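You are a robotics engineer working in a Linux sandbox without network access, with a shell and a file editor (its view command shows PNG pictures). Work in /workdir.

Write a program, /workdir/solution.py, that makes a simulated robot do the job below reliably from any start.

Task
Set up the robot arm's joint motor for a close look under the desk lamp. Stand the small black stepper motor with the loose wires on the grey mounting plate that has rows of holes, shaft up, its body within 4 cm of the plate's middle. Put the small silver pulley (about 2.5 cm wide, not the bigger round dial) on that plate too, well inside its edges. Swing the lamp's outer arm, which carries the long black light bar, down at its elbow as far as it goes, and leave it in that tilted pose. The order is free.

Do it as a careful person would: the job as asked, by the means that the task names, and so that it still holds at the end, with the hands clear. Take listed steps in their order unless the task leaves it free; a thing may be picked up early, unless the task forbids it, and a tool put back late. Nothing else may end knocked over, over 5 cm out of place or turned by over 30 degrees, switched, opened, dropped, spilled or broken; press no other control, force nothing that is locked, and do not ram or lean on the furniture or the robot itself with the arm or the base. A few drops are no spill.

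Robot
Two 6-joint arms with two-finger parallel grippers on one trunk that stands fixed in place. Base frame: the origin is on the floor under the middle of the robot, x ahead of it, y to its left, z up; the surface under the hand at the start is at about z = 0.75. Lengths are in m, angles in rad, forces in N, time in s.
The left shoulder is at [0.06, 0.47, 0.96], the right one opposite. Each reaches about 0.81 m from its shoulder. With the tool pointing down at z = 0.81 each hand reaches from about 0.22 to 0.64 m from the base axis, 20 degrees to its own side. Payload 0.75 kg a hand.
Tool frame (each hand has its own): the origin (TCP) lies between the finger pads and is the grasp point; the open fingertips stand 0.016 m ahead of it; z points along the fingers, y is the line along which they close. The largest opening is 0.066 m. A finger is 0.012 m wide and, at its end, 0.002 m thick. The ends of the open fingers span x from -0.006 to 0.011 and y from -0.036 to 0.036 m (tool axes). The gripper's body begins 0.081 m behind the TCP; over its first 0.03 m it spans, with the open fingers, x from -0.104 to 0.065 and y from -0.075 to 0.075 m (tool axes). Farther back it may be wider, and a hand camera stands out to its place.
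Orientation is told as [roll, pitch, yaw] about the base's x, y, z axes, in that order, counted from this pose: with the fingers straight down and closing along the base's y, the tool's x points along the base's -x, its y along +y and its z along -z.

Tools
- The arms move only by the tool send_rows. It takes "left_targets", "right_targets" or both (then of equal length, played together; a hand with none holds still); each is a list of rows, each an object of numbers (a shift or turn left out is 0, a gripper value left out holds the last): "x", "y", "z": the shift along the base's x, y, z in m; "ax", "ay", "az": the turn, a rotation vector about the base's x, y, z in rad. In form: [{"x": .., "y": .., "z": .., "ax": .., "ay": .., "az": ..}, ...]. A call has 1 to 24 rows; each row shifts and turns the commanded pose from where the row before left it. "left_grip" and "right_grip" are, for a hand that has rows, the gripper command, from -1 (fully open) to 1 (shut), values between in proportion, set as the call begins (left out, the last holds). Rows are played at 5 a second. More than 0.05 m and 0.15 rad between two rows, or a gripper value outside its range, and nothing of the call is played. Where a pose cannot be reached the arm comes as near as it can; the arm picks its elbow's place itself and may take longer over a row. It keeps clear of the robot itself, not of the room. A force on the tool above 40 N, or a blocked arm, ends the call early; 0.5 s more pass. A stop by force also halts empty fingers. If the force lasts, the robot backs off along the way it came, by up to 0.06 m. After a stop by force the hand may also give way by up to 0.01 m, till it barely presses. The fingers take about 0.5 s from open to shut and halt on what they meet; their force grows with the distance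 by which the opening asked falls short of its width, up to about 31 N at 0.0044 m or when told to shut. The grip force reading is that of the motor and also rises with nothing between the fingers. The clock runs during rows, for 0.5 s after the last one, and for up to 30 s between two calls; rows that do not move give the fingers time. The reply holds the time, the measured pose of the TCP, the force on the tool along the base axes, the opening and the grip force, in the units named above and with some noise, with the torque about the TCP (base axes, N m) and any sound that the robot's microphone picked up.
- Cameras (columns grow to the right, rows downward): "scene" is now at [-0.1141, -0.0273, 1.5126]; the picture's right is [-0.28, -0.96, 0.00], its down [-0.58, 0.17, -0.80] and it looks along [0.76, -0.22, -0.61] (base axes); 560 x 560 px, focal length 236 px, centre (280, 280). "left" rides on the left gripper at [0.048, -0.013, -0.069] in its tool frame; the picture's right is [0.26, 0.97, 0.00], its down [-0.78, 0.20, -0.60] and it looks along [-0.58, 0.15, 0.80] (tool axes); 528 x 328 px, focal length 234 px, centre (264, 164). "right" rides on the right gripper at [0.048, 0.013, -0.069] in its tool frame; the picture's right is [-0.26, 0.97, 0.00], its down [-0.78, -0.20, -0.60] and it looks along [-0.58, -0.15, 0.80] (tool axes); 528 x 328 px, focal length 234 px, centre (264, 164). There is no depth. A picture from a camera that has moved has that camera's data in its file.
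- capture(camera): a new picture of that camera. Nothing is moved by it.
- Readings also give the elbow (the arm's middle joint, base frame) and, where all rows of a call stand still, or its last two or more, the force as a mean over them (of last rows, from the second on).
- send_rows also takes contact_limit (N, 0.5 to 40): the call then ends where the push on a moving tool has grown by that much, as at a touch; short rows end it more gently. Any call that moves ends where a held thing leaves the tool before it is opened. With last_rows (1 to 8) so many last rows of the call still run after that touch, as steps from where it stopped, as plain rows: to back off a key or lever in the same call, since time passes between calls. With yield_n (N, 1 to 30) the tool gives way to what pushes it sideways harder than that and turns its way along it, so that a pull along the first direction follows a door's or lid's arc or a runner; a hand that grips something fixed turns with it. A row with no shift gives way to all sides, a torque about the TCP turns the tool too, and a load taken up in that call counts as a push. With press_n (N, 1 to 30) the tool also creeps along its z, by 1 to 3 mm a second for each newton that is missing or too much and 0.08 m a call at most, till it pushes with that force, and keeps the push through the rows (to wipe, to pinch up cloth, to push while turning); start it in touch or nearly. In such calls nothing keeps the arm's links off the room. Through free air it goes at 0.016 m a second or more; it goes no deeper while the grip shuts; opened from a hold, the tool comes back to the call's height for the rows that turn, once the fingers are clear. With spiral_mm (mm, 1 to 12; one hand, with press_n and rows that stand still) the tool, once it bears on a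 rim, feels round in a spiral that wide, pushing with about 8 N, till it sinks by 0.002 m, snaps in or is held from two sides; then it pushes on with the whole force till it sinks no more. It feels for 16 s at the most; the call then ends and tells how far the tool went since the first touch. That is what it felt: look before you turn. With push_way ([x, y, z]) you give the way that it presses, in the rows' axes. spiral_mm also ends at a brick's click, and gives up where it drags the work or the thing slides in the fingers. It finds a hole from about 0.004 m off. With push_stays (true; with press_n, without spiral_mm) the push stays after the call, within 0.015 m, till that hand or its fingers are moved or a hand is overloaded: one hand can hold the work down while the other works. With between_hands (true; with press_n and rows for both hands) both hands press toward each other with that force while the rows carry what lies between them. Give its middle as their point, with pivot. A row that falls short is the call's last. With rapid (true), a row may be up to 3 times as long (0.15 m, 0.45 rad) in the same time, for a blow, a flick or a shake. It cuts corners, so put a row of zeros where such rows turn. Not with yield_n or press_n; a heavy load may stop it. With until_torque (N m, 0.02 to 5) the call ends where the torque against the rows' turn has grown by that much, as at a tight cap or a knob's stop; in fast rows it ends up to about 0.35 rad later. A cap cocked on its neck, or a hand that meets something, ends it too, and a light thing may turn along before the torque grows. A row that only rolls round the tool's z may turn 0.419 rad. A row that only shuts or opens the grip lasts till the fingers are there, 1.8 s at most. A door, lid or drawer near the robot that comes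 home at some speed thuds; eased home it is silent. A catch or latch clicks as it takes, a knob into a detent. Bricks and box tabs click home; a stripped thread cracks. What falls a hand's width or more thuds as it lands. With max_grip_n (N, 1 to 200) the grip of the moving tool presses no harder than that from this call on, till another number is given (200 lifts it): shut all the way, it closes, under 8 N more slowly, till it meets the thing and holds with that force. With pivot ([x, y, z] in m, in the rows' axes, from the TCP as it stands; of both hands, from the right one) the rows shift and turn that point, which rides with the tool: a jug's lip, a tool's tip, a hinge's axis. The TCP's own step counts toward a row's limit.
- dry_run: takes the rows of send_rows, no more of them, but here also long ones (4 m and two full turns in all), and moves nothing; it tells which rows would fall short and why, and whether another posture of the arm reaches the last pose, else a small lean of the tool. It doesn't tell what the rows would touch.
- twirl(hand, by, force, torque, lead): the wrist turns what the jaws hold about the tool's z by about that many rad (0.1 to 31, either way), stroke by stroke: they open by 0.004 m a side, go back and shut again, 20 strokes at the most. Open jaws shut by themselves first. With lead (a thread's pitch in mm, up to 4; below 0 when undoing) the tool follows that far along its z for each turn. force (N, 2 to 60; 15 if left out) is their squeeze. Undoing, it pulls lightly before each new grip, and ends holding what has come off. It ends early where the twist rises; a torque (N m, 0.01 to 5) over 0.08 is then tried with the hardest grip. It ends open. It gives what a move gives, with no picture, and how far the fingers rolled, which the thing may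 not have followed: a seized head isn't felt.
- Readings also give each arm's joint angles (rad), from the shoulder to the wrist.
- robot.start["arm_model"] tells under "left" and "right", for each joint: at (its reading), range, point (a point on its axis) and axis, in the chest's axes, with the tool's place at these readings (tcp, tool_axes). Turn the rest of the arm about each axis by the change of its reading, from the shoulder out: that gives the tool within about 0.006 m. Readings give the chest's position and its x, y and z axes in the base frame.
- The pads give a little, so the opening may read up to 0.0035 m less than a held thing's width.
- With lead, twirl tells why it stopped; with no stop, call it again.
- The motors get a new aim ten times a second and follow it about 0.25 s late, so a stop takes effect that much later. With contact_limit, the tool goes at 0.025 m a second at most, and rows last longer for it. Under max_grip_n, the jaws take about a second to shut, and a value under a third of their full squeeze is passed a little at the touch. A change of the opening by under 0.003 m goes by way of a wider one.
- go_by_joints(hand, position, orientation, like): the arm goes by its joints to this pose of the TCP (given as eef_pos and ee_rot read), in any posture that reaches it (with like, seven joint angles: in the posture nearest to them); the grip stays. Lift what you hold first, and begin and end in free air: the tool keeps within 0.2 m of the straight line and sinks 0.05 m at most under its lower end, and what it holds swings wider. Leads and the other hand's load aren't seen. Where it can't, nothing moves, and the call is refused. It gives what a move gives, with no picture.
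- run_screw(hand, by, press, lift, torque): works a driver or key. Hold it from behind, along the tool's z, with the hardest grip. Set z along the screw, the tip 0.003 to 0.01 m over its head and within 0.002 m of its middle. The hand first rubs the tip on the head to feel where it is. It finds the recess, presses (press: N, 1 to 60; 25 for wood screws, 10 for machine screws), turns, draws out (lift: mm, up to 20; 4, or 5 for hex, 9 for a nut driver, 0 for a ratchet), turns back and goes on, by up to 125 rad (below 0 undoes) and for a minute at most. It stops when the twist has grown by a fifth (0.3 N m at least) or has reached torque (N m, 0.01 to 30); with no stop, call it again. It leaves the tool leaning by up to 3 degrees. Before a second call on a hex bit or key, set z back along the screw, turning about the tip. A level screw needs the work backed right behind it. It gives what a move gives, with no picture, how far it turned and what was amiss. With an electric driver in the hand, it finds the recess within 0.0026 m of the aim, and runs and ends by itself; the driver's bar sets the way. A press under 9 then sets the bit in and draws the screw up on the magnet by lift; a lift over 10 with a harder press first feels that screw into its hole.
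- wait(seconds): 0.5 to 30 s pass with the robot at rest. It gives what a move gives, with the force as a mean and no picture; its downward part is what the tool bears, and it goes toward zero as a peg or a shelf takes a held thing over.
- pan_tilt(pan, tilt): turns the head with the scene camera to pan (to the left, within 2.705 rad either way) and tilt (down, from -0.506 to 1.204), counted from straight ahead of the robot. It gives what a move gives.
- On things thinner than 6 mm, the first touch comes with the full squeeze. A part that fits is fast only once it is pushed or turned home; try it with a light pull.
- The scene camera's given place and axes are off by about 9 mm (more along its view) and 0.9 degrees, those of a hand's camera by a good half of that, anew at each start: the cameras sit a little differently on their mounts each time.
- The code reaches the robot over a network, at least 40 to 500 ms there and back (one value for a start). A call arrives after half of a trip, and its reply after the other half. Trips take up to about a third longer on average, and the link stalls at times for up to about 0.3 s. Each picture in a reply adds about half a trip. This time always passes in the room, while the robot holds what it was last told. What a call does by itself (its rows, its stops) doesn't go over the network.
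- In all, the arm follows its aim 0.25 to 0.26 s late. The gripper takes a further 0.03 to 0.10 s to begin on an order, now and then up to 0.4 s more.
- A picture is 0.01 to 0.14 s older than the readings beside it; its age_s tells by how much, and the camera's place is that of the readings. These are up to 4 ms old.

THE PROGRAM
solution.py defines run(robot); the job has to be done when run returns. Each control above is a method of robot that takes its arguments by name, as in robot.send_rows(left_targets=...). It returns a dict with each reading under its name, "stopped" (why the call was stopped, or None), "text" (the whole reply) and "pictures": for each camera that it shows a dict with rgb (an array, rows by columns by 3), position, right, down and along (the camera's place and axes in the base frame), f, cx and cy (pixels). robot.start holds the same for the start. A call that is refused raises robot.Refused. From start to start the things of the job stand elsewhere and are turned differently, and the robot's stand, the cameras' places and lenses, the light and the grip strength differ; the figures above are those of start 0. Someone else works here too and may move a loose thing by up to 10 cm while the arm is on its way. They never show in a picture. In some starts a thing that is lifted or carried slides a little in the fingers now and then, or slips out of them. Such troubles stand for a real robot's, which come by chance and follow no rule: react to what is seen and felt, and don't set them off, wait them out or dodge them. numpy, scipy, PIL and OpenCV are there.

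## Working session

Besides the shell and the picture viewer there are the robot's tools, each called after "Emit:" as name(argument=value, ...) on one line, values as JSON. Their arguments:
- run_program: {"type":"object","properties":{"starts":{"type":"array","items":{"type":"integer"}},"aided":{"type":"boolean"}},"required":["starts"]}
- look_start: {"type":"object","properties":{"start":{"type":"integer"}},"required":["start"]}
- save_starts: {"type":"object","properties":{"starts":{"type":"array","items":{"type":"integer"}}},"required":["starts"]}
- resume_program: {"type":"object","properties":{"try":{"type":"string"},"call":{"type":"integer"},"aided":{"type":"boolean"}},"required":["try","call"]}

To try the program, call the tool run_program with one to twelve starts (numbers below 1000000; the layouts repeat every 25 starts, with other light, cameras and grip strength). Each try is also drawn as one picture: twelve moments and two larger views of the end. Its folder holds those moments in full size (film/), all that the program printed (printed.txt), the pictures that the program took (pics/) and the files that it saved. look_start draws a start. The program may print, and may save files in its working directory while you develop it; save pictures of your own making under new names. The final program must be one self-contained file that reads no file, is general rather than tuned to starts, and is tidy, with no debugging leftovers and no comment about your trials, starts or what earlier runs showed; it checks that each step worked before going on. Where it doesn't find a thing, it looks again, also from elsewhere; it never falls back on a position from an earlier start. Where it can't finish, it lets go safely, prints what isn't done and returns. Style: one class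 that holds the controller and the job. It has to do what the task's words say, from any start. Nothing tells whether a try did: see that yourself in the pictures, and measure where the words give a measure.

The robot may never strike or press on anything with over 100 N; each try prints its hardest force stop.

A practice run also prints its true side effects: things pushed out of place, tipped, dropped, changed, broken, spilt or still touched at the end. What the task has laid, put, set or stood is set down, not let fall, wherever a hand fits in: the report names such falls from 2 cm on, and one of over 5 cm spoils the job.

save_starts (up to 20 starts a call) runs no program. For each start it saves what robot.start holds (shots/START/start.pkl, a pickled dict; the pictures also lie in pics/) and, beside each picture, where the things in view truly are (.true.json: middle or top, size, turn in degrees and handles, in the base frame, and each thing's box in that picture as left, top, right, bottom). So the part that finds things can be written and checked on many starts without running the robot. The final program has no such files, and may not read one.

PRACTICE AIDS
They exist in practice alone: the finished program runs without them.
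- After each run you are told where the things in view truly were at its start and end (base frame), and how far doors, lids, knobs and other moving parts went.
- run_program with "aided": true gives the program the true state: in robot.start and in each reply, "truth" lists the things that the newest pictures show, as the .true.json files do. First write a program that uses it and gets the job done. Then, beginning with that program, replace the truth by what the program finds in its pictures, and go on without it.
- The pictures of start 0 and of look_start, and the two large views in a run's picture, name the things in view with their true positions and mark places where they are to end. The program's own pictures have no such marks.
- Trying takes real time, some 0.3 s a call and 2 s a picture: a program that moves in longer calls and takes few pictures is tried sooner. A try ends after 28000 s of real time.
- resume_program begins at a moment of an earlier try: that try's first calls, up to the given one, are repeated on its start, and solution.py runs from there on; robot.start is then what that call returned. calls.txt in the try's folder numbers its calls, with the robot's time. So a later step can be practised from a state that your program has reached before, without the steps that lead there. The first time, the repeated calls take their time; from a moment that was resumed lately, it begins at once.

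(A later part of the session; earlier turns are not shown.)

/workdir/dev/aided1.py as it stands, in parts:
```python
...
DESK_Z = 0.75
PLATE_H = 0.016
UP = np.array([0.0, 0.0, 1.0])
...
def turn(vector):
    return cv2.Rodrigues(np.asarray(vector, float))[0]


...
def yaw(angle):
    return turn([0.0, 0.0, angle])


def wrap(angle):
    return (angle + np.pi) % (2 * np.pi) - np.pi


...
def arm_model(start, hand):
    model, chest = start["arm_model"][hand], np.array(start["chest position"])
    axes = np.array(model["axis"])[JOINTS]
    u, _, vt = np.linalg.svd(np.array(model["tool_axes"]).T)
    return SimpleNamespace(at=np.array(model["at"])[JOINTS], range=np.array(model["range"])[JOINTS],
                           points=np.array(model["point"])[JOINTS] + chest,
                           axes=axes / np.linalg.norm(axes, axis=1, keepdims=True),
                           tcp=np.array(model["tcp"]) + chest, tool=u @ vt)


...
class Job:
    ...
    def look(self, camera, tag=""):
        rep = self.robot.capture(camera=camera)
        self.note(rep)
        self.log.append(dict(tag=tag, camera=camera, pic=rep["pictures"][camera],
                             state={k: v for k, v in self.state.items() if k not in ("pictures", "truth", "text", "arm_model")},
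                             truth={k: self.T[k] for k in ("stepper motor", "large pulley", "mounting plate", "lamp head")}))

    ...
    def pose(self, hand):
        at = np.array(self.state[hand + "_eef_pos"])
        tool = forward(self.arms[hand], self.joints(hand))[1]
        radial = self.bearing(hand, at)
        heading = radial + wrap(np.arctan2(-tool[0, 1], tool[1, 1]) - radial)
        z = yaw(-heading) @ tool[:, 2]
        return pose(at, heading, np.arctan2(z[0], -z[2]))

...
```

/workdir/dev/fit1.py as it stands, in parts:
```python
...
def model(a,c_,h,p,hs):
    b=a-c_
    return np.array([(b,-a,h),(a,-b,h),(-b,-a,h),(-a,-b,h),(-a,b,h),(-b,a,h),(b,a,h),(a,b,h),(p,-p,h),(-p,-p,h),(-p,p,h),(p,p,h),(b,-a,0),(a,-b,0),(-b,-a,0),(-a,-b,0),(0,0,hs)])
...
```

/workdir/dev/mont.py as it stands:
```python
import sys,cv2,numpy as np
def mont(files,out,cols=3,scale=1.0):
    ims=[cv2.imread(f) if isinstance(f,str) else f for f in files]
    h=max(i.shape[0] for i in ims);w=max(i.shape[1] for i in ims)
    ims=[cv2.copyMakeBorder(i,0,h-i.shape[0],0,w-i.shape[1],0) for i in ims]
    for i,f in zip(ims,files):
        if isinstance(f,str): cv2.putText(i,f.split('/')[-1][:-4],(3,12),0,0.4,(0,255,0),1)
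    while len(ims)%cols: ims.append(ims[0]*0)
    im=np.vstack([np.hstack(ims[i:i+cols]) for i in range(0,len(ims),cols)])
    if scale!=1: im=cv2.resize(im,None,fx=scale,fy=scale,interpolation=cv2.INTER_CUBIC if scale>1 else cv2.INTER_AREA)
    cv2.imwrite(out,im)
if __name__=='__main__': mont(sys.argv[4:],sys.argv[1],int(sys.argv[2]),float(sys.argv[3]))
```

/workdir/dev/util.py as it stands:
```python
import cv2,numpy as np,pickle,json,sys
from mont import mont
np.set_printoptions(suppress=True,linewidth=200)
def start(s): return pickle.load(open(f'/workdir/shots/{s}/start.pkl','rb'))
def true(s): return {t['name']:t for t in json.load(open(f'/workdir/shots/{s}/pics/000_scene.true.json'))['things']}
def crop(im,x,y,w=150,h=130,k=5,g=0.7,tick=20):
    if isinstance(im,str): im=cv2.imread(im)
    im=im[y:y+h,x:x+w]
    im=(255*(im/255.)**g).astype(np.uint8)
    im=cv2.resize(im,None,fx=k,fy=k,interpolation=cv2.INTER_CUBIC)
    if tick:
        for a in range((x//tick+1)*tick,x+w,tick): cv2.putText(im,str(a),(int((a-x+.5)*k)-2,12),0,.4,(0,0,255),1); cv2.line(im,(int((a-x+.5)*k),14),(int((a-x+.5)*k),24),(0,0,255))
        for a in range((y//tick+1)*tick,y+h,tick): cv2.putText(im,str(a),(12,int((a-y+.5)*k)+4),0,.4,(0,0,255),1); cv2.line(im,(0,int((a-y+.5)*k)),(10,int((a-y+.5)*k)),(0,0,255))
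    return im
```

View /workdir/v/a.png

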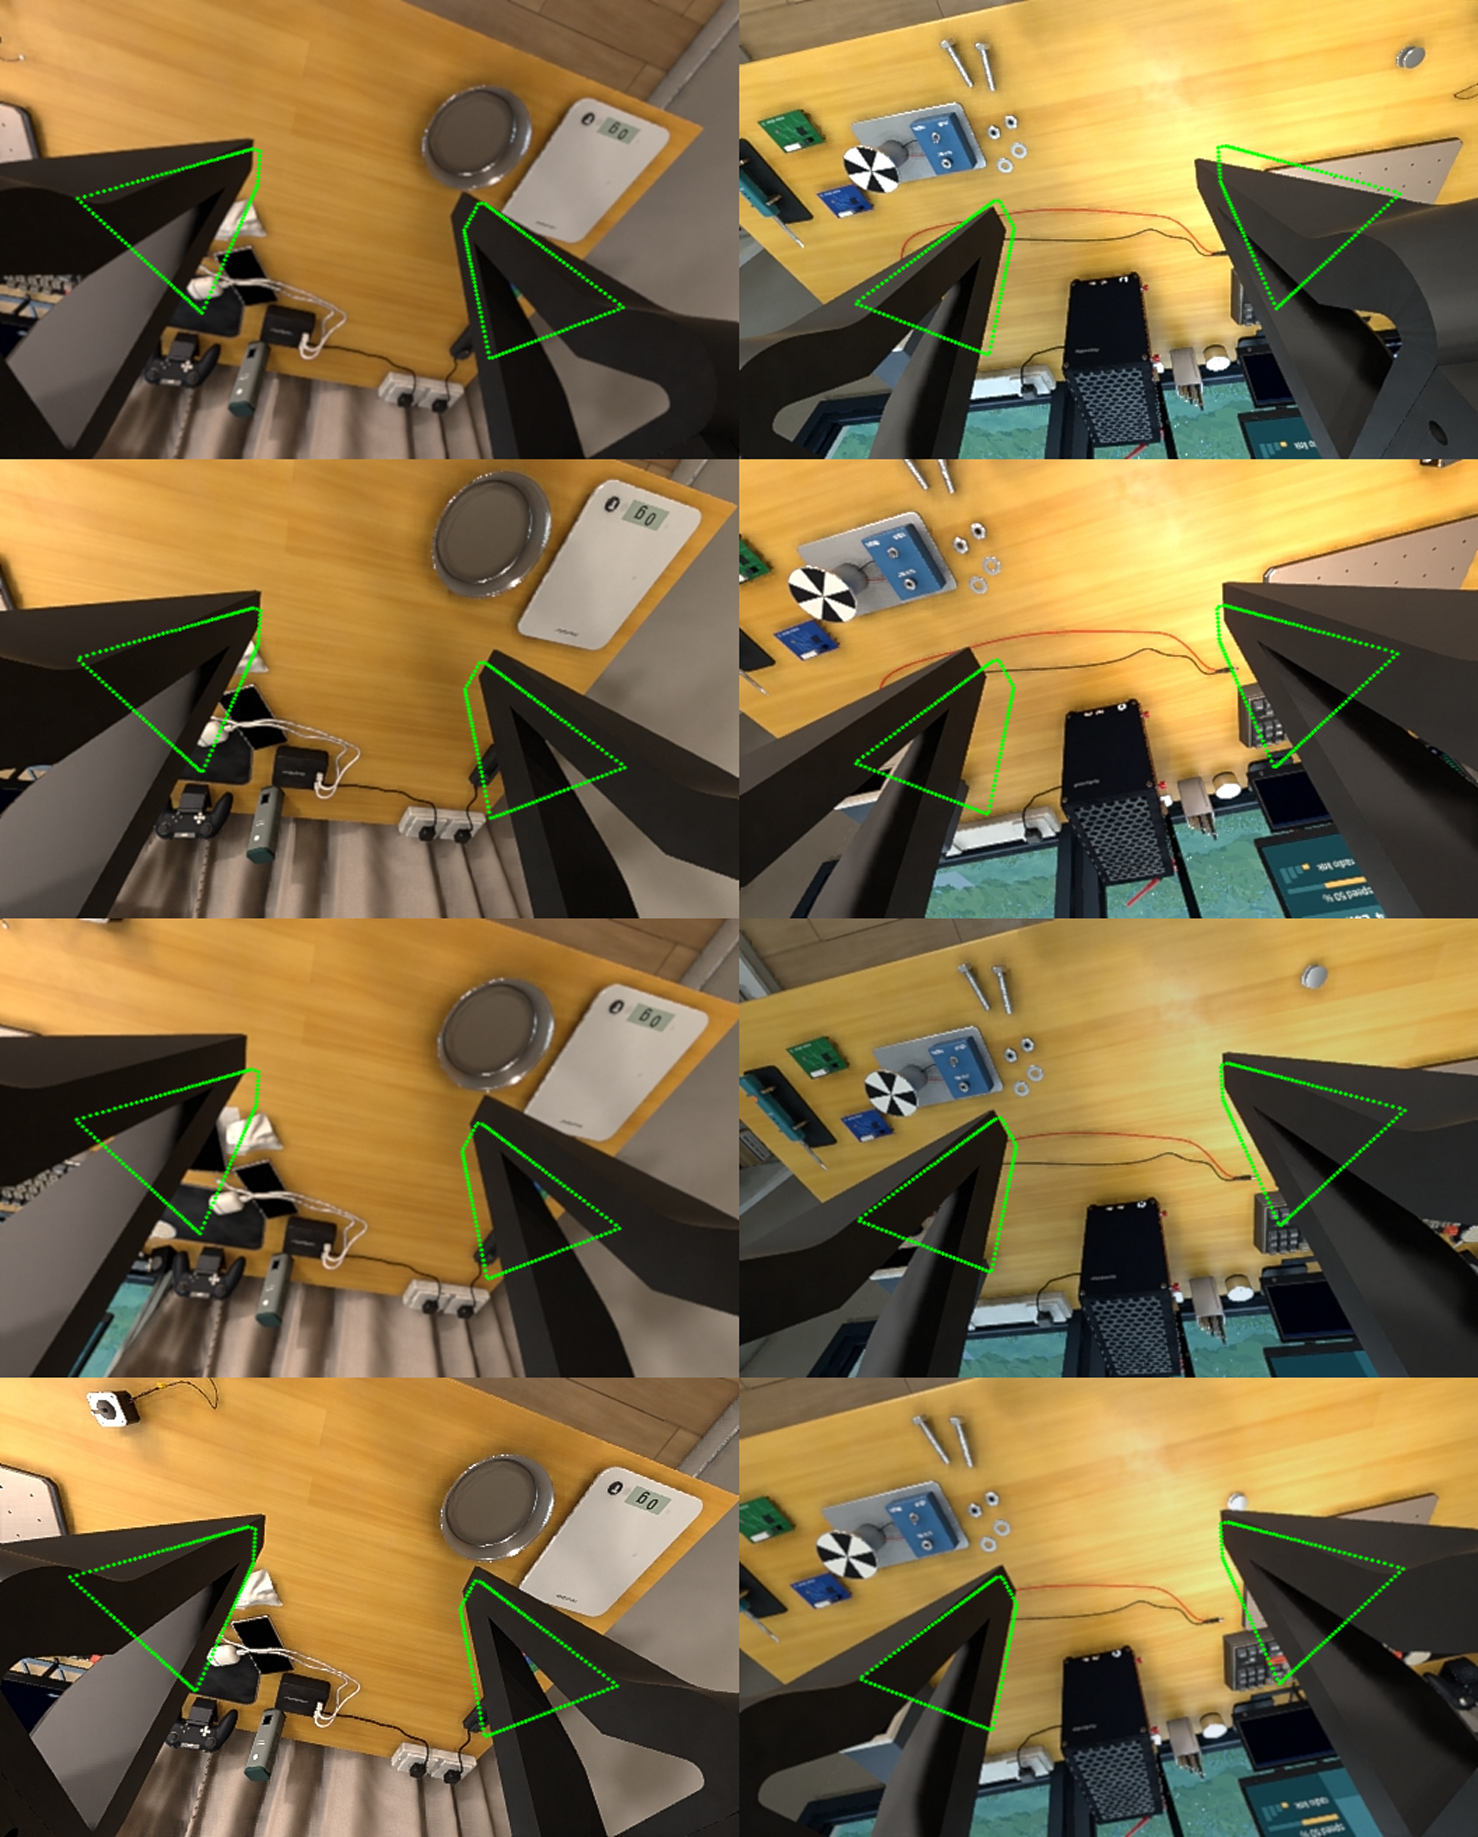

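```bash
cd /workdir/dev; cat > vis.py <<'E'
from types import SimpleNamespace
import cv2
import numpy as np
from aided1 import turn, yaw, wrap, UP, DESK_Z, PLATE_H


def view_of(picture):
    lab = cv2.cvtColor(picture["rgb"].astype(np.float32) / 255, cv2.COLOR_RGB2Lab)
    return SimpleNamespace(rgb=picture["rgb"], lab=cv2.GaussianBlur(lab, (0, 0), 0.7), free=np.ones(lab.shape[:2], np.float32),
                           at=np.array(picture["position"], float),
                           axes=np.array([picture["right"], picture["down"], picture["along"]], float).T,
                           f=picture["f"], centre=np.array([picture["cx"], picture["cy"]]) - 0.5)


def project(view, points):
    local = (points - view.at) @ view.axes
    return view.f * local[..., :2] / np.maximum(local[..., 2:], 1e-3) + view.centre


def ray(view, pixel):
    d = view.axes @ np.r_[(np.asarray(pixel) - view.centre) / view.f, 1.0]
    return d / np.linalg.norm(d)


def on_level(view, pixel, z):
    d = ray(view, pixel)
    return view.at + d * (z - view.at[2]) / d[2]


def sample(image, pixels):
    return cv2.remap(image, pixels.astype(np.float32), None, cv2.INTER_LINEAR)


def prism(shape, *levels):
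    return np.array([(x, y, z) for z in levels for x, y in shape])


def circle(radius, count=24, at=(0.0, 0.0)):
    a = np.arange(count) * 2 * np.pi / count
    return np.c_[np.cos(a), np.sin(a)] * radius + at


def octagon(half_x, half_y, cut):
    return [(sx * (half_x - cx), sy * (half_y - cy)) for sx in (1, -1) for sy in (1, -1) for cx, cy in ((cut, 0), (0, cut))]


def rotation(state):
    return turn([state[4], state[5], 0.0]) @ yaw(state[3])


def place(points, state):
    return points @ rotation(state).T + state[:3]


def hull(view, part, state):
    pixels = project(view, place(part, state))
    order = cv2.convexHull(pixels.astype(np.float32), returnPoints=False).ravel()
    return part[order], pixels[order]


def outward(edges):
    return np.stack([edges[..., 1], -edges[..., 0]], -1) / (np.linalg.norm(edges, axis=-1, keepdims=True) + 1e-9)


def outline(view, parts, state, spacing=3.0):
    """Points and tangents, in the model's frame, along the outlines of convex parts; earlier parts hide later ones."""
    points, tangents, covers = [], [], []
    for part in parts:
        corners, pixels = hull(view, part, state)
        edges, sides = np.roll(pixels, -1, 0) - pixels, np.roll(corners, -1, 0) - corners
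        ends = np.cumsum(np.linalg.norm(edges, axis=1))
        count = int(np.clip(ends[-1] / spacing, 8, 400))
        along = np.interp((np.arange(count) + 0.5) / count * ends[-1], np.r_[0, ends], np.arange(len(ends) + 1))
        k = along.astype(int)
        on_edge = corners[k] + sides[k] * (along - k)[:, None]
        shown, keep = project(view, place(on_edge, state)), np.ones(count, bool)
        for corner, normal in covers:
            keep &= ((shown[:, None] - corner) * normal).sum(2).max(1) > 1.0
        covers.append((pixels, outward(edges)))
        points.append(on_edge[keep])
        tangents.append(sides[k][keep])
    tangents = np.vstack(tangents)
    return np.vstack(points), 1e-3 * tangents / np.linalg.norm(tangents, axis=1, keepdims=True)


def edge_strength(step, contrast):
    return step ** 2 / (step ** 2 + contrast ** 2)


def fit(views, parts, state, prior, spread, widths=(3, 2, 1.5, 1, 1, 0.8, 0.8), contrast=9.0, keep=None):
    state = np.array(state, float)
    for width in widths:
        rows, misses, support = [np.diag(1 / spread)], [(prior - state) / spread], []
        for view in views:
            points, tangents = outline(view, parts, state)
            pixels = project(view, place(points, state))
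            seen = sample(view.free, pixels[None])[0] > 0.99
            if seen.sum() < 8:
                return state, 0.0
            points, pixels = points[seen], pixels[seen]
            normals = outward(project(view, place(points + tangents[seen], state)) - pixels)
            reach = np.ceil(2.5 * width) + 1.5
            across = np.arange(-reach, reach + 0.1, 0.5)
            profile = sample(view.lab, pixels[:, None] + across[:, None] * normals[:, None])
            step = np.linalg.norm(profile[:, 4:] - profile[:, :-4], axis=2)
            a, b, c = step[:, :-2], step[:, 1:-1], step[:, 2:]
            offset = across[3:-3] + np.clip(0.25 * (a - c) / np.minimum(a - 2 * b + c, -1e-6), -0.25, 0.25)
            belief = ((b > a) & (b >= c)) * edge_strength(b, contrast) * np.exp(-0.5 * (offset / width) ** 2)
            total = belief.sum(1) + 1e-9
            weight = np.sqrt(total / (total + 0.15)) / (2 * width)
            slopes = np.array([((project(view, place(points, state + d)) - pixels) * normals).sum(1) / 1e-5
                               for d in 1e-5 * np.eye(6)]).T
            rows.append(slopes * weight[:, None])
            misses.append((belief * offset).sum(1) / total * weight)
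            support.append(belief.max(1))
            if keep is not None:
                keep[:] = [(pixels + normals * ((belief * offset).sum(1) / total)[:, None])[total > 0.5]]
        state += np.linalg.lstsq(np.vstack(rows), np.concatenate(misses), rcond=None)[0]
    return state, np.concatenate(support).mean()


def draw(view, parts, state, im=None, k=1, colour=(0, 255, 0)):
    im = cv2.resize(view.rgb[..., ::-1], None, fx=k, fy=k, interpolation=cv2.INTER_CUBIC) if im is None else im
    p, n = outline(view, parts, state)
    px = project(view, place(p, state))
    for x, y in px[sample(view.free, px[None])[0] > 0.99]:
        cv2.circle(im, (int(round(((x + .5) * k - .5) * 8)), int(round(((y + .5) * k - .5) * 8))), 6, colour, -1, cv2.LINE_AA, 3)
    return im
E
cat > fing2.py <<'E'
from util import *
from vis import *
import aided1 as A
from scipy.optimize import least_squares
def tool_rot(r): return yaw(r[2])@turn([0,r[1],0])@turn([r[0],0,0])@np.diag([-1.,1,-1])
def tool_view(st,h):
    v=view_of(st['pictures'][h]); R=tool_rot(st[h+'_ee_rot']); p=np.array(st[h+'_eef_pos'])
    v.at=(v.at-p)@R; v.axes=R.T@v.axes
    v.free[:]=0; v.free[2:250,70:458]=1
    return v
def fingers(g,gap=0.033):
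    a1,a2,t,w,xo,yo=g; out=[]
    for s in (1,-1):
        out.append(np.array([(a1,s*gap,.016),(a1,s*(gap+t),.016),(a2,s*gap,.016),(a2,s*(gap+t),.016),(w,s*gap,-.055),(xo,s*(gap+yo),-.055),(xo,s*gap,-.055)]))
    return out
def search(v,parts):
    p,t=outline(v,parts,np.zeros(6)); px=project(v,p); ok=sample(v.free,px[None])[0]>.99; p,t=p[ok],t[ok]
    r=np.arange(-.014,.0141,.001); S=np.stack(np.meshgrid(r,r,r[::2]),-1).reshape(-1,3)
    n=outward(project(v,p+t)-project(v,p)); px=project(v,p+S[:,None])
    d=sample(v.lab[...,0].copy(),px+3*n)-sample(v.lab[...,0].copy(),px-3*n)
    return np.r_[S[np.argmax(edge_strength(np.maximum(d,0),15).mean(1))],0,0,0]
g=np.array([-.005,.006,.002,-.021,.018,.031])
sp=np.array([.005,.005,.005,.01,.01,.01])
if __name__=='__main__':
    V=[tool_view(start(s),h) for s in range(25) for h in ('left','right')]
    for it in range(5):
        S=[];E=[];su=[]
        for v in V:
            k=[]; s,u=fit([v],fingers(g),search(v,fingers(g)),np.zeros(6),sp,widths=(4,3,2,1.5,1.2) if it<2 else (3,2,1.5,1,1),keep=k); S.append(s);E.append(k[0][::2]);su.append(u)
        S=np.array(S)
        def dist(v,g,s,e):
            d=[]
            for part in fingers(g):
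                c,px=hull(v,part,s); n=outward(np.roll(px,-1,0)-px); d.append(((e[:,None]-px)*n).sum(2).max(1))
            return np.minimum(*d)
        # gauss-newton w/ schur
        for gn in range(3):
            H=np.diag(1/np.array([.003,.003,.0005,.02,.02,.02])**2); b=np.zeros(6); blocks=[]
            for v,s,e in zip(V,S,E):
                r=dist(v,g,s,e); w=1/np.sqrt(1+(r/1.)**2)
                Jg=np.array([(dist(v,g+d,s,e)-r)/1e-5 for d in 1e-5*np.eye(6)]).T*w[:,None]
                Js=np.array([(dist(v,g,s+d,e)-r)/1e-5 for d in 1e-5*np.eye(6)]).T*w[:,None]; r=r*w
                Hs=np.linalg.inv(Js.T@Js+np.diag(1/sp**2)); bs=-Js.T@r-s/sp**2
                H+=Jg.T@Jg-Jg.T@Js@Hs@Js.T@Jg; b+=-Jg.T@r-Jg.T@Js@Hs@bs; blocks.append((Hs,bs,Js.T@Jg))
            dg=np.linalg.solve(H,b); g=g+dg
            S=np.array([s+Hs@(bs-C@dg) for s,(Hs,bs,C) in zip(S,blocks)])
        print(it,(g*1000).round(2),'sup',np.mean(su).round(2),np.min(su).round(2),'mean',(S.mean(0)*1000).round(1),'sd',(S.std(0)*1000).round(1))
    print((S[::2].mean(0)*1000).round(1),(S[1::2].mean(0)*1000).round(1))
    mont([draw(V[i],fingers(g),S[i]) for i in np.argsort(su)[:6]],'../v/a.png',2,1.4)
E
time python fing2.py
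```

```text
0 [ -1.56   8.47   0.98 -16.28  23.71  29.21] sup 0.75 0.68 mean [ 0.   0.1 -0.1 -0.3  0.7  0. ] sd [4.1 3.2 5.  4.9 6.8 5.7]
1 [ -1.54   8.47   0.51 -15.81  24.41  26.69] sup 0.82 0.75 mean [ 0.   0.   0.3 -0.4  0.7  0. ] sd [4.1 3.2 5.  4.9 9.5 6.4]
2 [  0.29   9.57  -1.34 -16.27  25.21  27.14] sup 0.82 0.74 mean [ 0.2  0.  -3.  -0.5  0.9  0.1] sd [4.  3.1 4.9 4.6 6.9 5.9]
3 [  0.77   9.94  -1.62 -15.75  26.19  25.11] sup 0.84 0.76 mean [ 0.   0.  -3.6 -0.6  0.5  0.2] sd [ 4.   3.1  4.9  5.4 10.9  6.8]
4 [  0.97  10.06  -1.8  -15.46  26.65  23.96] sup 0.85 0.76 mean [ 0.   0.  -4.  -0.7  0.4  0.2] sd [ 4.   3.1  5.   6.3 13.7  7.2]
[  1.   -0.4  -3.6  -4.6 -12.6   1. ] [-0.9  0.4 -4.3  3.2 13.5 -0.6]
real	2m25.380s
user	1m50.917s
sys	0m46.604s
```

View /workdir/v/a.png

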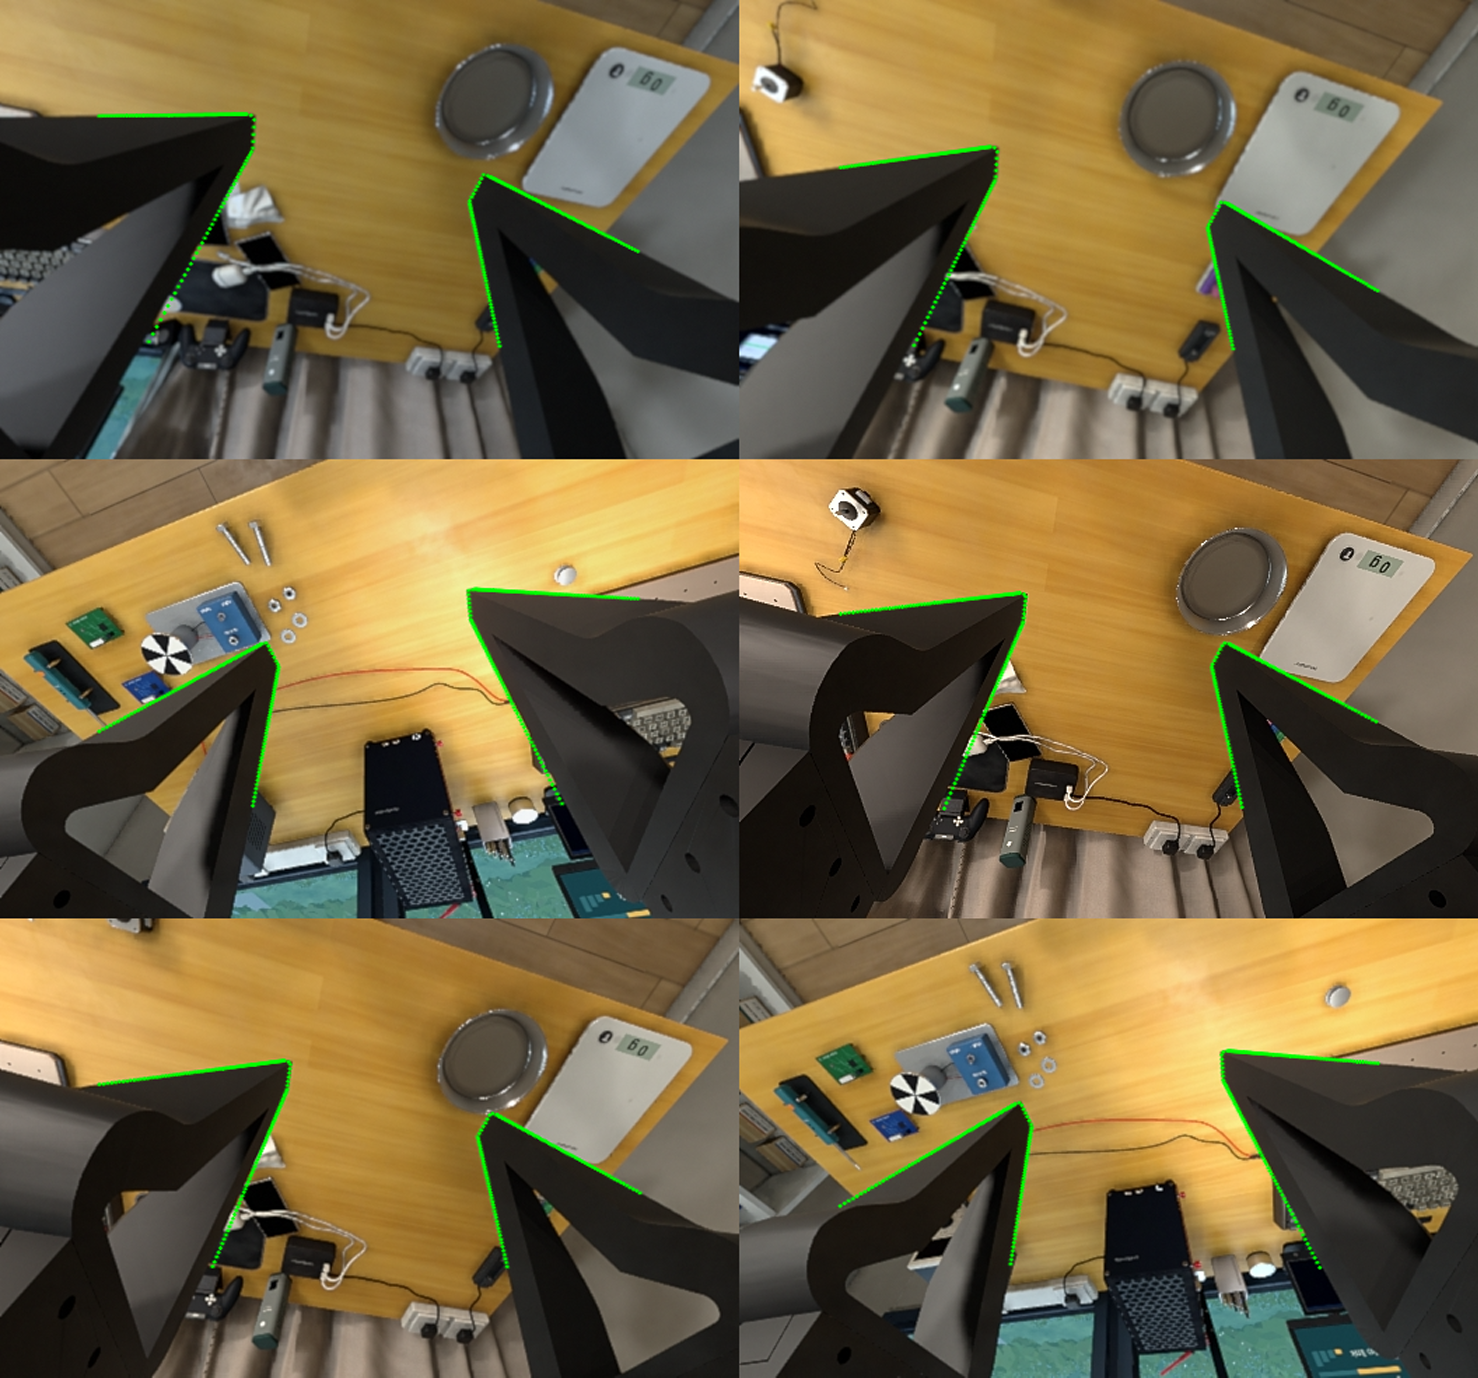

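```bash
cd /workdir/dev; cat >> vis.py <<'E'


def finger(side, opening=0.066):
    corners = [(-0.0015, 0.0, 0.016), (0.0085, 0.0, 0.016), (0.0085, 0.001, 0.016),
               (-0.0163, 0.0, -0.055), (0.0237, 0.0, -0.055), (0.0237, 0.029, -0.055)]
    return (np.array(corners) + [0.0, opening / 2, 0.0]) * [1, side, 1]


def tool_frame(state, hand):
    r = state[hand + "_ee_rot"]
    return np.array(state[hand + "_eef_pos"]), yaw(r[2]) @ turn([0, r[1], 0]) @ turn([r[0], 0, 0]) @ np.diag([-1.0, 1.0, -1.0])


def seen_from(view, origin, axes):
    """The same view, with its camera told in the frame of that origin and axes."""
    return SimpleNamespace(**{**vars(view), "at": (view.at - origin) @ axes, "axes": axes.T @ view.axes})


def grid(*ranges):
    return np.stack(np.meshgrid(*ranges, indexing="ij"), -1).reshape(-1, len(ranges))


def outline_scores(view, parts, state, shifts, gap, contrast, spacing=4.0):
    points, tangents = outline(view, parts, state, spacing)
    pixels = project(view, (place(points, state) + shifts[:, None]))
    along = project(view, (place(points + tangents, state) + shifts[:, None])) - pixels
    across = gap * outward(along)
    along = outward(across) * gap
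    def step(d):
        return np.linalg.norm(sample(view.lab, pixels + d) - sample(view.lab, pixels - d), axis=2)
    strength = edge_strength(np.maximum(step(across) - step(along), 0.0), contrast)
    free = sample(view.free, pixels) > 0.99
    return (strength * free).sum(1) / np.maximum(free.sum(1), 0.75 * len(points))


def finger_offset(view):
    """Where the open fingers truly stand in the tool's frame, as its camera tells it."""
    parts, free = [finger(1), finger(-1)], np.zeros_like(view.free)
    cv2.circle(free, tuple(project(view, np.array([0.0, 0.0, 0.016])).astype(int).tolist()), 165, 1, -1)
    view = SimpleNamespace(**{**vars(view), "free": free})
    steps = np.arange(-0.014, 0.0141, 0.002)
    shifts = grid(steps, steps, steps)
    best = shifts[np.argmax(outline_scores(view, parts, np.zeros(6), shifts, 4.0, 15.0, 8.0))]
    return fit([view], parts, np.r_[best, 0, 0, 0], np.zeros(6), np.array([5, 5, 5, 6, 6, 6]) * 1e-3, (4, 3, 2, 1.5, 1, 1))


def hand_view(picture, state, hand, offset):
    origin, axes = tool_frame(state, hand)
    view = seen_from(seen_from(view_of(picture), origin, axes), offset[:3], rotation(offset))
    for side in (1, -1):
        cv2.fillConvexPoly(view.free, hull(view, finger(side, state[hand + "_opening"]), np.zeros(6))[1].astype(np.int32), 0)
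    view.free = cv2.erode(view.free, np.ones((9, 9)), borderValue=0)
    return seen_from(view, -origin @ axes, axes.T)


MOTOR_SHAPE = octagon(0.0178, 0.0178, 0.0038)
MOTOR = SimpleNamespace(name="motor", height=0.0315, yaws=np.arange(0, 1.5, np.pi / 18),
                        face=[prism(circle(0.011), 0.0335), prism(MOTOR_SHAPE, 0.0315)],
                        parts=[prism(circle(0.0025, 12), 0.0335, 0.058), prism(circle(0.011), 0.0315, 0.0335),
                               prism(MOTOR_SHAPE, 0.0315), prism(MOTOR_SHAPE, 0.0, 0.0315)])
PULLEY = SimpleNamespace(name="pulley", height=0.015, yaws=[0.0], face=[prism(circle(0.0125), 0.015)],
                         parts=[prism(circle(0.0125), 0.014, 0.015), prism(circle(0.0125), 0.0, 0.001)])


def peaks(places, scores, count, apart):
    scores = scores.copy()
    for _ in range(count):
        best = np.argmax(scores)
        yield best
        scores[np.linalg.norm(places - places[best], axis=1) < apart] = -1


def find(view, model, near, radius):
    distance = np.linalg.norm(view.at - near - model.height * UP)
    step = max(0.0008, 2.5 * distance / view.f)
    steps = np.arange(-radius, radius, step)
    shifts = grid(steps, steps, [0.0])
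    shifts = shifts[np.linalg.norm(shifts, axis=1) < radius]
    scores = np.array([outline_scores(view, model.face, np.r_[near, a, 0, 0], shifts, 2.5, 10.0, 0.004 * view.f / distance) for a in model.yaws])
    out = []
    for k in peaks(shifts, scores.max(0), 4, 0.008):
        start = np.r_[near + shifts[k], model.yaws[scores[:, k].argmax()], 0, 0]
        state, support = fit([view], model.parts, start, start, np.array([0.02, 0.02, 0.005, 0.3, 0.05, 0.05]))
        out.append((support, scores[:, k].max(), state))
    return sorted(out, key=lambda o: -o[0])
E
cat > t1.py <<'E'
from util import *
from vis import *
import time
def logs():
    for s in (1,2,3,6,15,17):
        st=start(s); off={}
        for h in ('left','right'):
            off[h],u=finger_offset(seen_from(view_of(st['pictures'][h]),*tool_frame(st,h)))
        for e in pickle.load(open(f'/workdir/runs/008_start{s}/log.pkl','rb')):
            h=e['camera']
            yield s,e,(hand_view(e['pic'],e['state'],h,off[h]) if h!='scene' else view_of(e['pic']))
def tru(e,kind):
    if kind=='motor':
        m=e['truth']['stepper motor']; at=np.array(m['centre'])+yaw(np.radians(m['yaw']-1))@[-.053,-.014,0]; return np.r_[at[:2],m['foot_top_z'][0]],np.radians(m['yaw'])
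    m=e['truth']['large pulley']; return np.r_[m['centre'][:2],m['foot_top_z'][0]],0
if __name__=='__main__':
    kind=sys.argv[1]; M=MOTOR if kind=='motor' else PULLEY; ims=[]
    for s,e,v in logs():
        if e['tag'].split()[0]!=kind or e['tag'].split()[1] not in sys.argv[2:]: continue
        at,y=tru(e,kind); t=time.time()
        r=find(v,M,at+[.004,.003,0],0.1 if 'view' in e['tag'] else .03)
        st=r[0][2]
        print(s,e['tag'].ljust(14),e['camera'][0],'e',((st[:3]-at)*1000).round(1),'yaw',np.degrees(wrap(4*(st[3]-y))/4).round(1),np.degrees(st[4:]).round(1),'sup',[(round(a,2),round(float(b),2)) for a,b,c in r if c is st or np.linalg.norm(c[:3]-st[:3])>.005][:2],round(time.time()-t,1))
        im=draw(v,M.parts,st,k=2); c=(project(v,at+[0,0,.015])*2).astype(int); im=cv2.getRectSubPix(im,(300,300),tuple(c.astype(float))); ims.append(im)
    mont(ims[:36],'../v/a.png',6,.9)
E
export OMP_NUM_THREADS=1 OPENBLAS_NUM_THREADS=1; time python t1.py motor view 0.035 0.0 placed 2>&1 | sed 's/np.float64//g'
```

```text
1 motor view     r e [ 10.7 -18.5  -8.9] yaw 1.3 [-2.8 -1.7] sup [((0.69), 0.72), ((0.29), 0.34)] 1.7
1 motor 0.035    r e [ -1.5 -12.   -1. ] yaw 1.8 [ 0.2 -0.2] sup [((0.25), 0.46), ((0.22), 0.43)] 0.5
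1 motor 0.0      r e [ -6.  -23.    0.4] yaw 4.8 [-1.3  1.4] sup [((0.21), 0.46), ((0.19), 0.31)] 0.7
1 motor placed   r e [-9.1 -5.9 -2.3] yaw -1.9 [ 1.3 -1.6] sup [((0.18), 0.36), ((0.18), 0.33)] 0.2
2 motor view     l e [ 0.7  4.6 -6. ] yaw -0.1 [ 1.  -0.5] sup [((0.62), 0.81), ((0.32), 0.42)] 1.7
2 motor 0.035    l e [ 0.9  3.8 -4.9] yaw -0.5 [-0.3  0.7] sup [((0.58), 0.68), ((0.22), 0.3)] 0.6
2 motor 0.0      l e [ 0.6  5.5 -3.5] yaw -0.3 [2.8 2. ] sup [((0.52), 0.48), ((0.16), 0.26)] 1.0
2 motor placed   l e [ 0.1  8.4 -6.9] yaw 0.2 [0.8 0.1] sup [((0.58), 0.78), ((0.24), 0.36)] 0.3
2 motor view     l e [-0.   3.4 -7.5] yaw -0.1 [-0.  -0.6] sup [((0.73), 0.9), ((0.27), 0.36)] 1.7
2 motor 0.035    r e [ 1.7  8.1 -0.4] yaw -3.3 [2.6 1. ] sup [((0.61), 0.75), ((0.19), 0.37)] 0.5
2 motor 0.0      r e [ 0.4  7.2 -0.2] yaw -3.2 [ 5.1 -1.1] sup [((0.52), 0.71), ((0.16), 0.4)] 0.7
2 motor placed   r e [ 6.7  5.5 -0.6] yaw -2.5 [2.5 0.8] sup [((0.54), 0.64), ((0.18), 0.31)] 0.4
3 motor view     l e [ 2.   2.4 -6.5] yaw -4.7 [ 1.1 -0.9] sup [((0.75), 0.81), ((0.29), 0.36)] 1.5
3 motor 0.035    l e [ 0.5 -0.8 -6.3] yaw -5.2 [ 0.3 -0.5] sup [((0.69), 0.74), ((0.23), 0.34)] 0.6
3 motor 0.0      l e [ 1.  -1.4 -5.8] yaw -4.8 [1.6 0.3] sup [((0.68), 0.55), ((0.19), 0.31)] 0.9
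3 motor placed   l e [-3.   3.9 -7.6] yaw -3.8 [ 1.1 -0.2] sup [((0.8), 0.82), ((0.29), 0.4)] 0.3
3 motor view     l e [ 0.5  1.9 -7.7] yaw -4.0 [ 0.4 -0.9] sup [((0.81), 0.85), ((0.34), 0.48)] 1.6
3 motor 0.035    r e [-8.  -2.3 -4.7] yaw -0.3 [-2.3  1.2] sup [((0.25), 0.55), ((0.18), 0.36)] 0.4
3 motor 0.0      r e [-14.2  -6.3  -0.9] yaw -1.9 [-3.9  1.1] sup [((0.22), 0.47), ((0.19), 0.42)] 0.6
3 motor placed   r e [  3.3   2.2 -12.7] yaw 0.9 [-1.3 -2.7] sup [((0.55), 0.61), ((0.19), 0.34)] 0.3
6 motor view     l e [-10.   -2.6  -3. ] yaw 1.2 [1.8 1.7] sup [((0.61), 0.83), ((0.29), 0.4)] 1.6
6 motor 0.035    l e [-3.3  2.5 -3.8] yaw 1.6 [1.  2.7] sup [((0.52), 0.63), ((0.21), 0.25)] 0.7
6 motor 0.0      l e [-1.2  5.2 -3.8] yaw 3.9 [2.4 2.3] sup [((0.38), 0.42), ((0.1), 0.24)] 1.1
6 motor placed   l e [-5.6 -2.1 -6.7] yaw -0.3 [-1.9  1.9] sup [((0.67), 0.76), ((0.22), 0.38)] 0.4
6 motor view     l e [ -7.1 -10.3  -5.6] yaw -0.0 [-3.3  1.3] sup [((0.79), 0.91), ((0.23), 0.42)] 1.5
6 motor 0.035    r e [ 6.7 -3.7 -4.5] yaw -0.5 [-0.1  1. ] sup [((0.65), 0.87), ((0.3), 0.45)] 0.4
6 motor 0.0      r e [ 6.  -5.9 -2.5] yaw 0.4 [ 1.2 -0.1] sup [((0.42), 0.74), ((0.17), 0.49)] 0.6
6 motor placed   r e [ 5.1 -2.5 -6. ] yaw 0.4 [ 2.3 -1.2] sup [((0.64), 0.71), ((0.24), 0.33)] 0.2
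15 motor view     l e [ 0.9 -9.  -4.3] yaw 1.7 [-2.5 -1.1] sup [((0.75), 0.85), ((0.25), 0.39)] 1.4
15 motor 0.035    l e [ 1.3 -4.3 -3.5] yaw 1.8 [-2.5 -1. ] sup [((0.68), 0.8), ((0.26), 0.35)] 0.5
15 motor 0.0      l e [ 1.2 -2.9 -2.8] yaw 1.7 [-2.2  0. ] sup [((0.66), 0.72), ((0.16), 0.31)] 0.9
15 motor placed   l e [-1.9 -7.3 -2.2] yaw 1.2 [-2.5  1.3] sup [((0.77), 0.87), ((0.26), 0.4)] 0.3
15 motor view     l e [-0.8 -7.  -3.4] yaw 1.9 [-2.7 -0.9] sup [((0.74), 0.82), ((0.3), 0.43)] 1.5
15 motor 0.035    r e [ 5.7 -0.2 -4.4] yaw 0.0 [-0.2  1.3] sup [((0.58), 0.72), ((0.2), 0.35)] 0.4
15 motor 0.0      r e [ 2.  -3.2 -1.7] yaw -5.9 [0.6 1.5] sup [((0.27), 0.68), ((0.18), 0.47)] 0.6
15 motor placed   r e [ 4.5  0.4 -6.9] yaw 0.4 [ 2.  -1.6] sup [((0.54), 0.69), ((0.26), 0.35)] 0.2
17 motor view     l e [ 8.2 -1.6 -7. ] yaw -2.4 [ 0.  -4.1] sup [((0.67), 0.9), ((0.31), 0.38)] 1.5
17 motor 0.035    l e [ 5.5 -4.9 -6.3] yaw -3.2 [ 0.7 -4.2] sup [((0.66), 0.84), ((0.23), 0.38)] 0.5
17 motor 0.0      l e [ 0.5 -3.8 -4.8] yaw -1.6 [ 1.5 -0.8] sup [((0.32), 0.6), ((0.13), 0.3)] 0.8
17 motor placed   l e [  0.7  -1.7 -11.7] yaw -2.2 [-0.1 -1.2] sup [((0.63), 0.72), ((0.21), 0.34)] 0.4
17 motor view     l e [ 8.5 -2.7 -6.7] yaw -2.4 [-0.3 -4.2] sup [((0.63), 0.83), ((0.22), 0.35)] 1.3
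17 motor 0.035    r e [ -4.7 -10.4  -5.1] yaw 0.6 [-3.2  3. ] sup [((0.28), 0.47), ((0.21), 0.39)] 0.5
17 motor 0.0      r e [ -6.5 -20.    0.7] yaw 1.2 [-0.  -3.4] sup [((0.21), 0.48), ((0.18), 0.35)] 0.7
17 motor placed   r e [ -4.5  -2.4 -10.3] yaw 1.6 [-1.7  2.2] sup [((0.41), 0.49), ((0.24), 0.33)] 0.3
real	0m43.730s
user	0m46.028s
sys	0m2.213s
```

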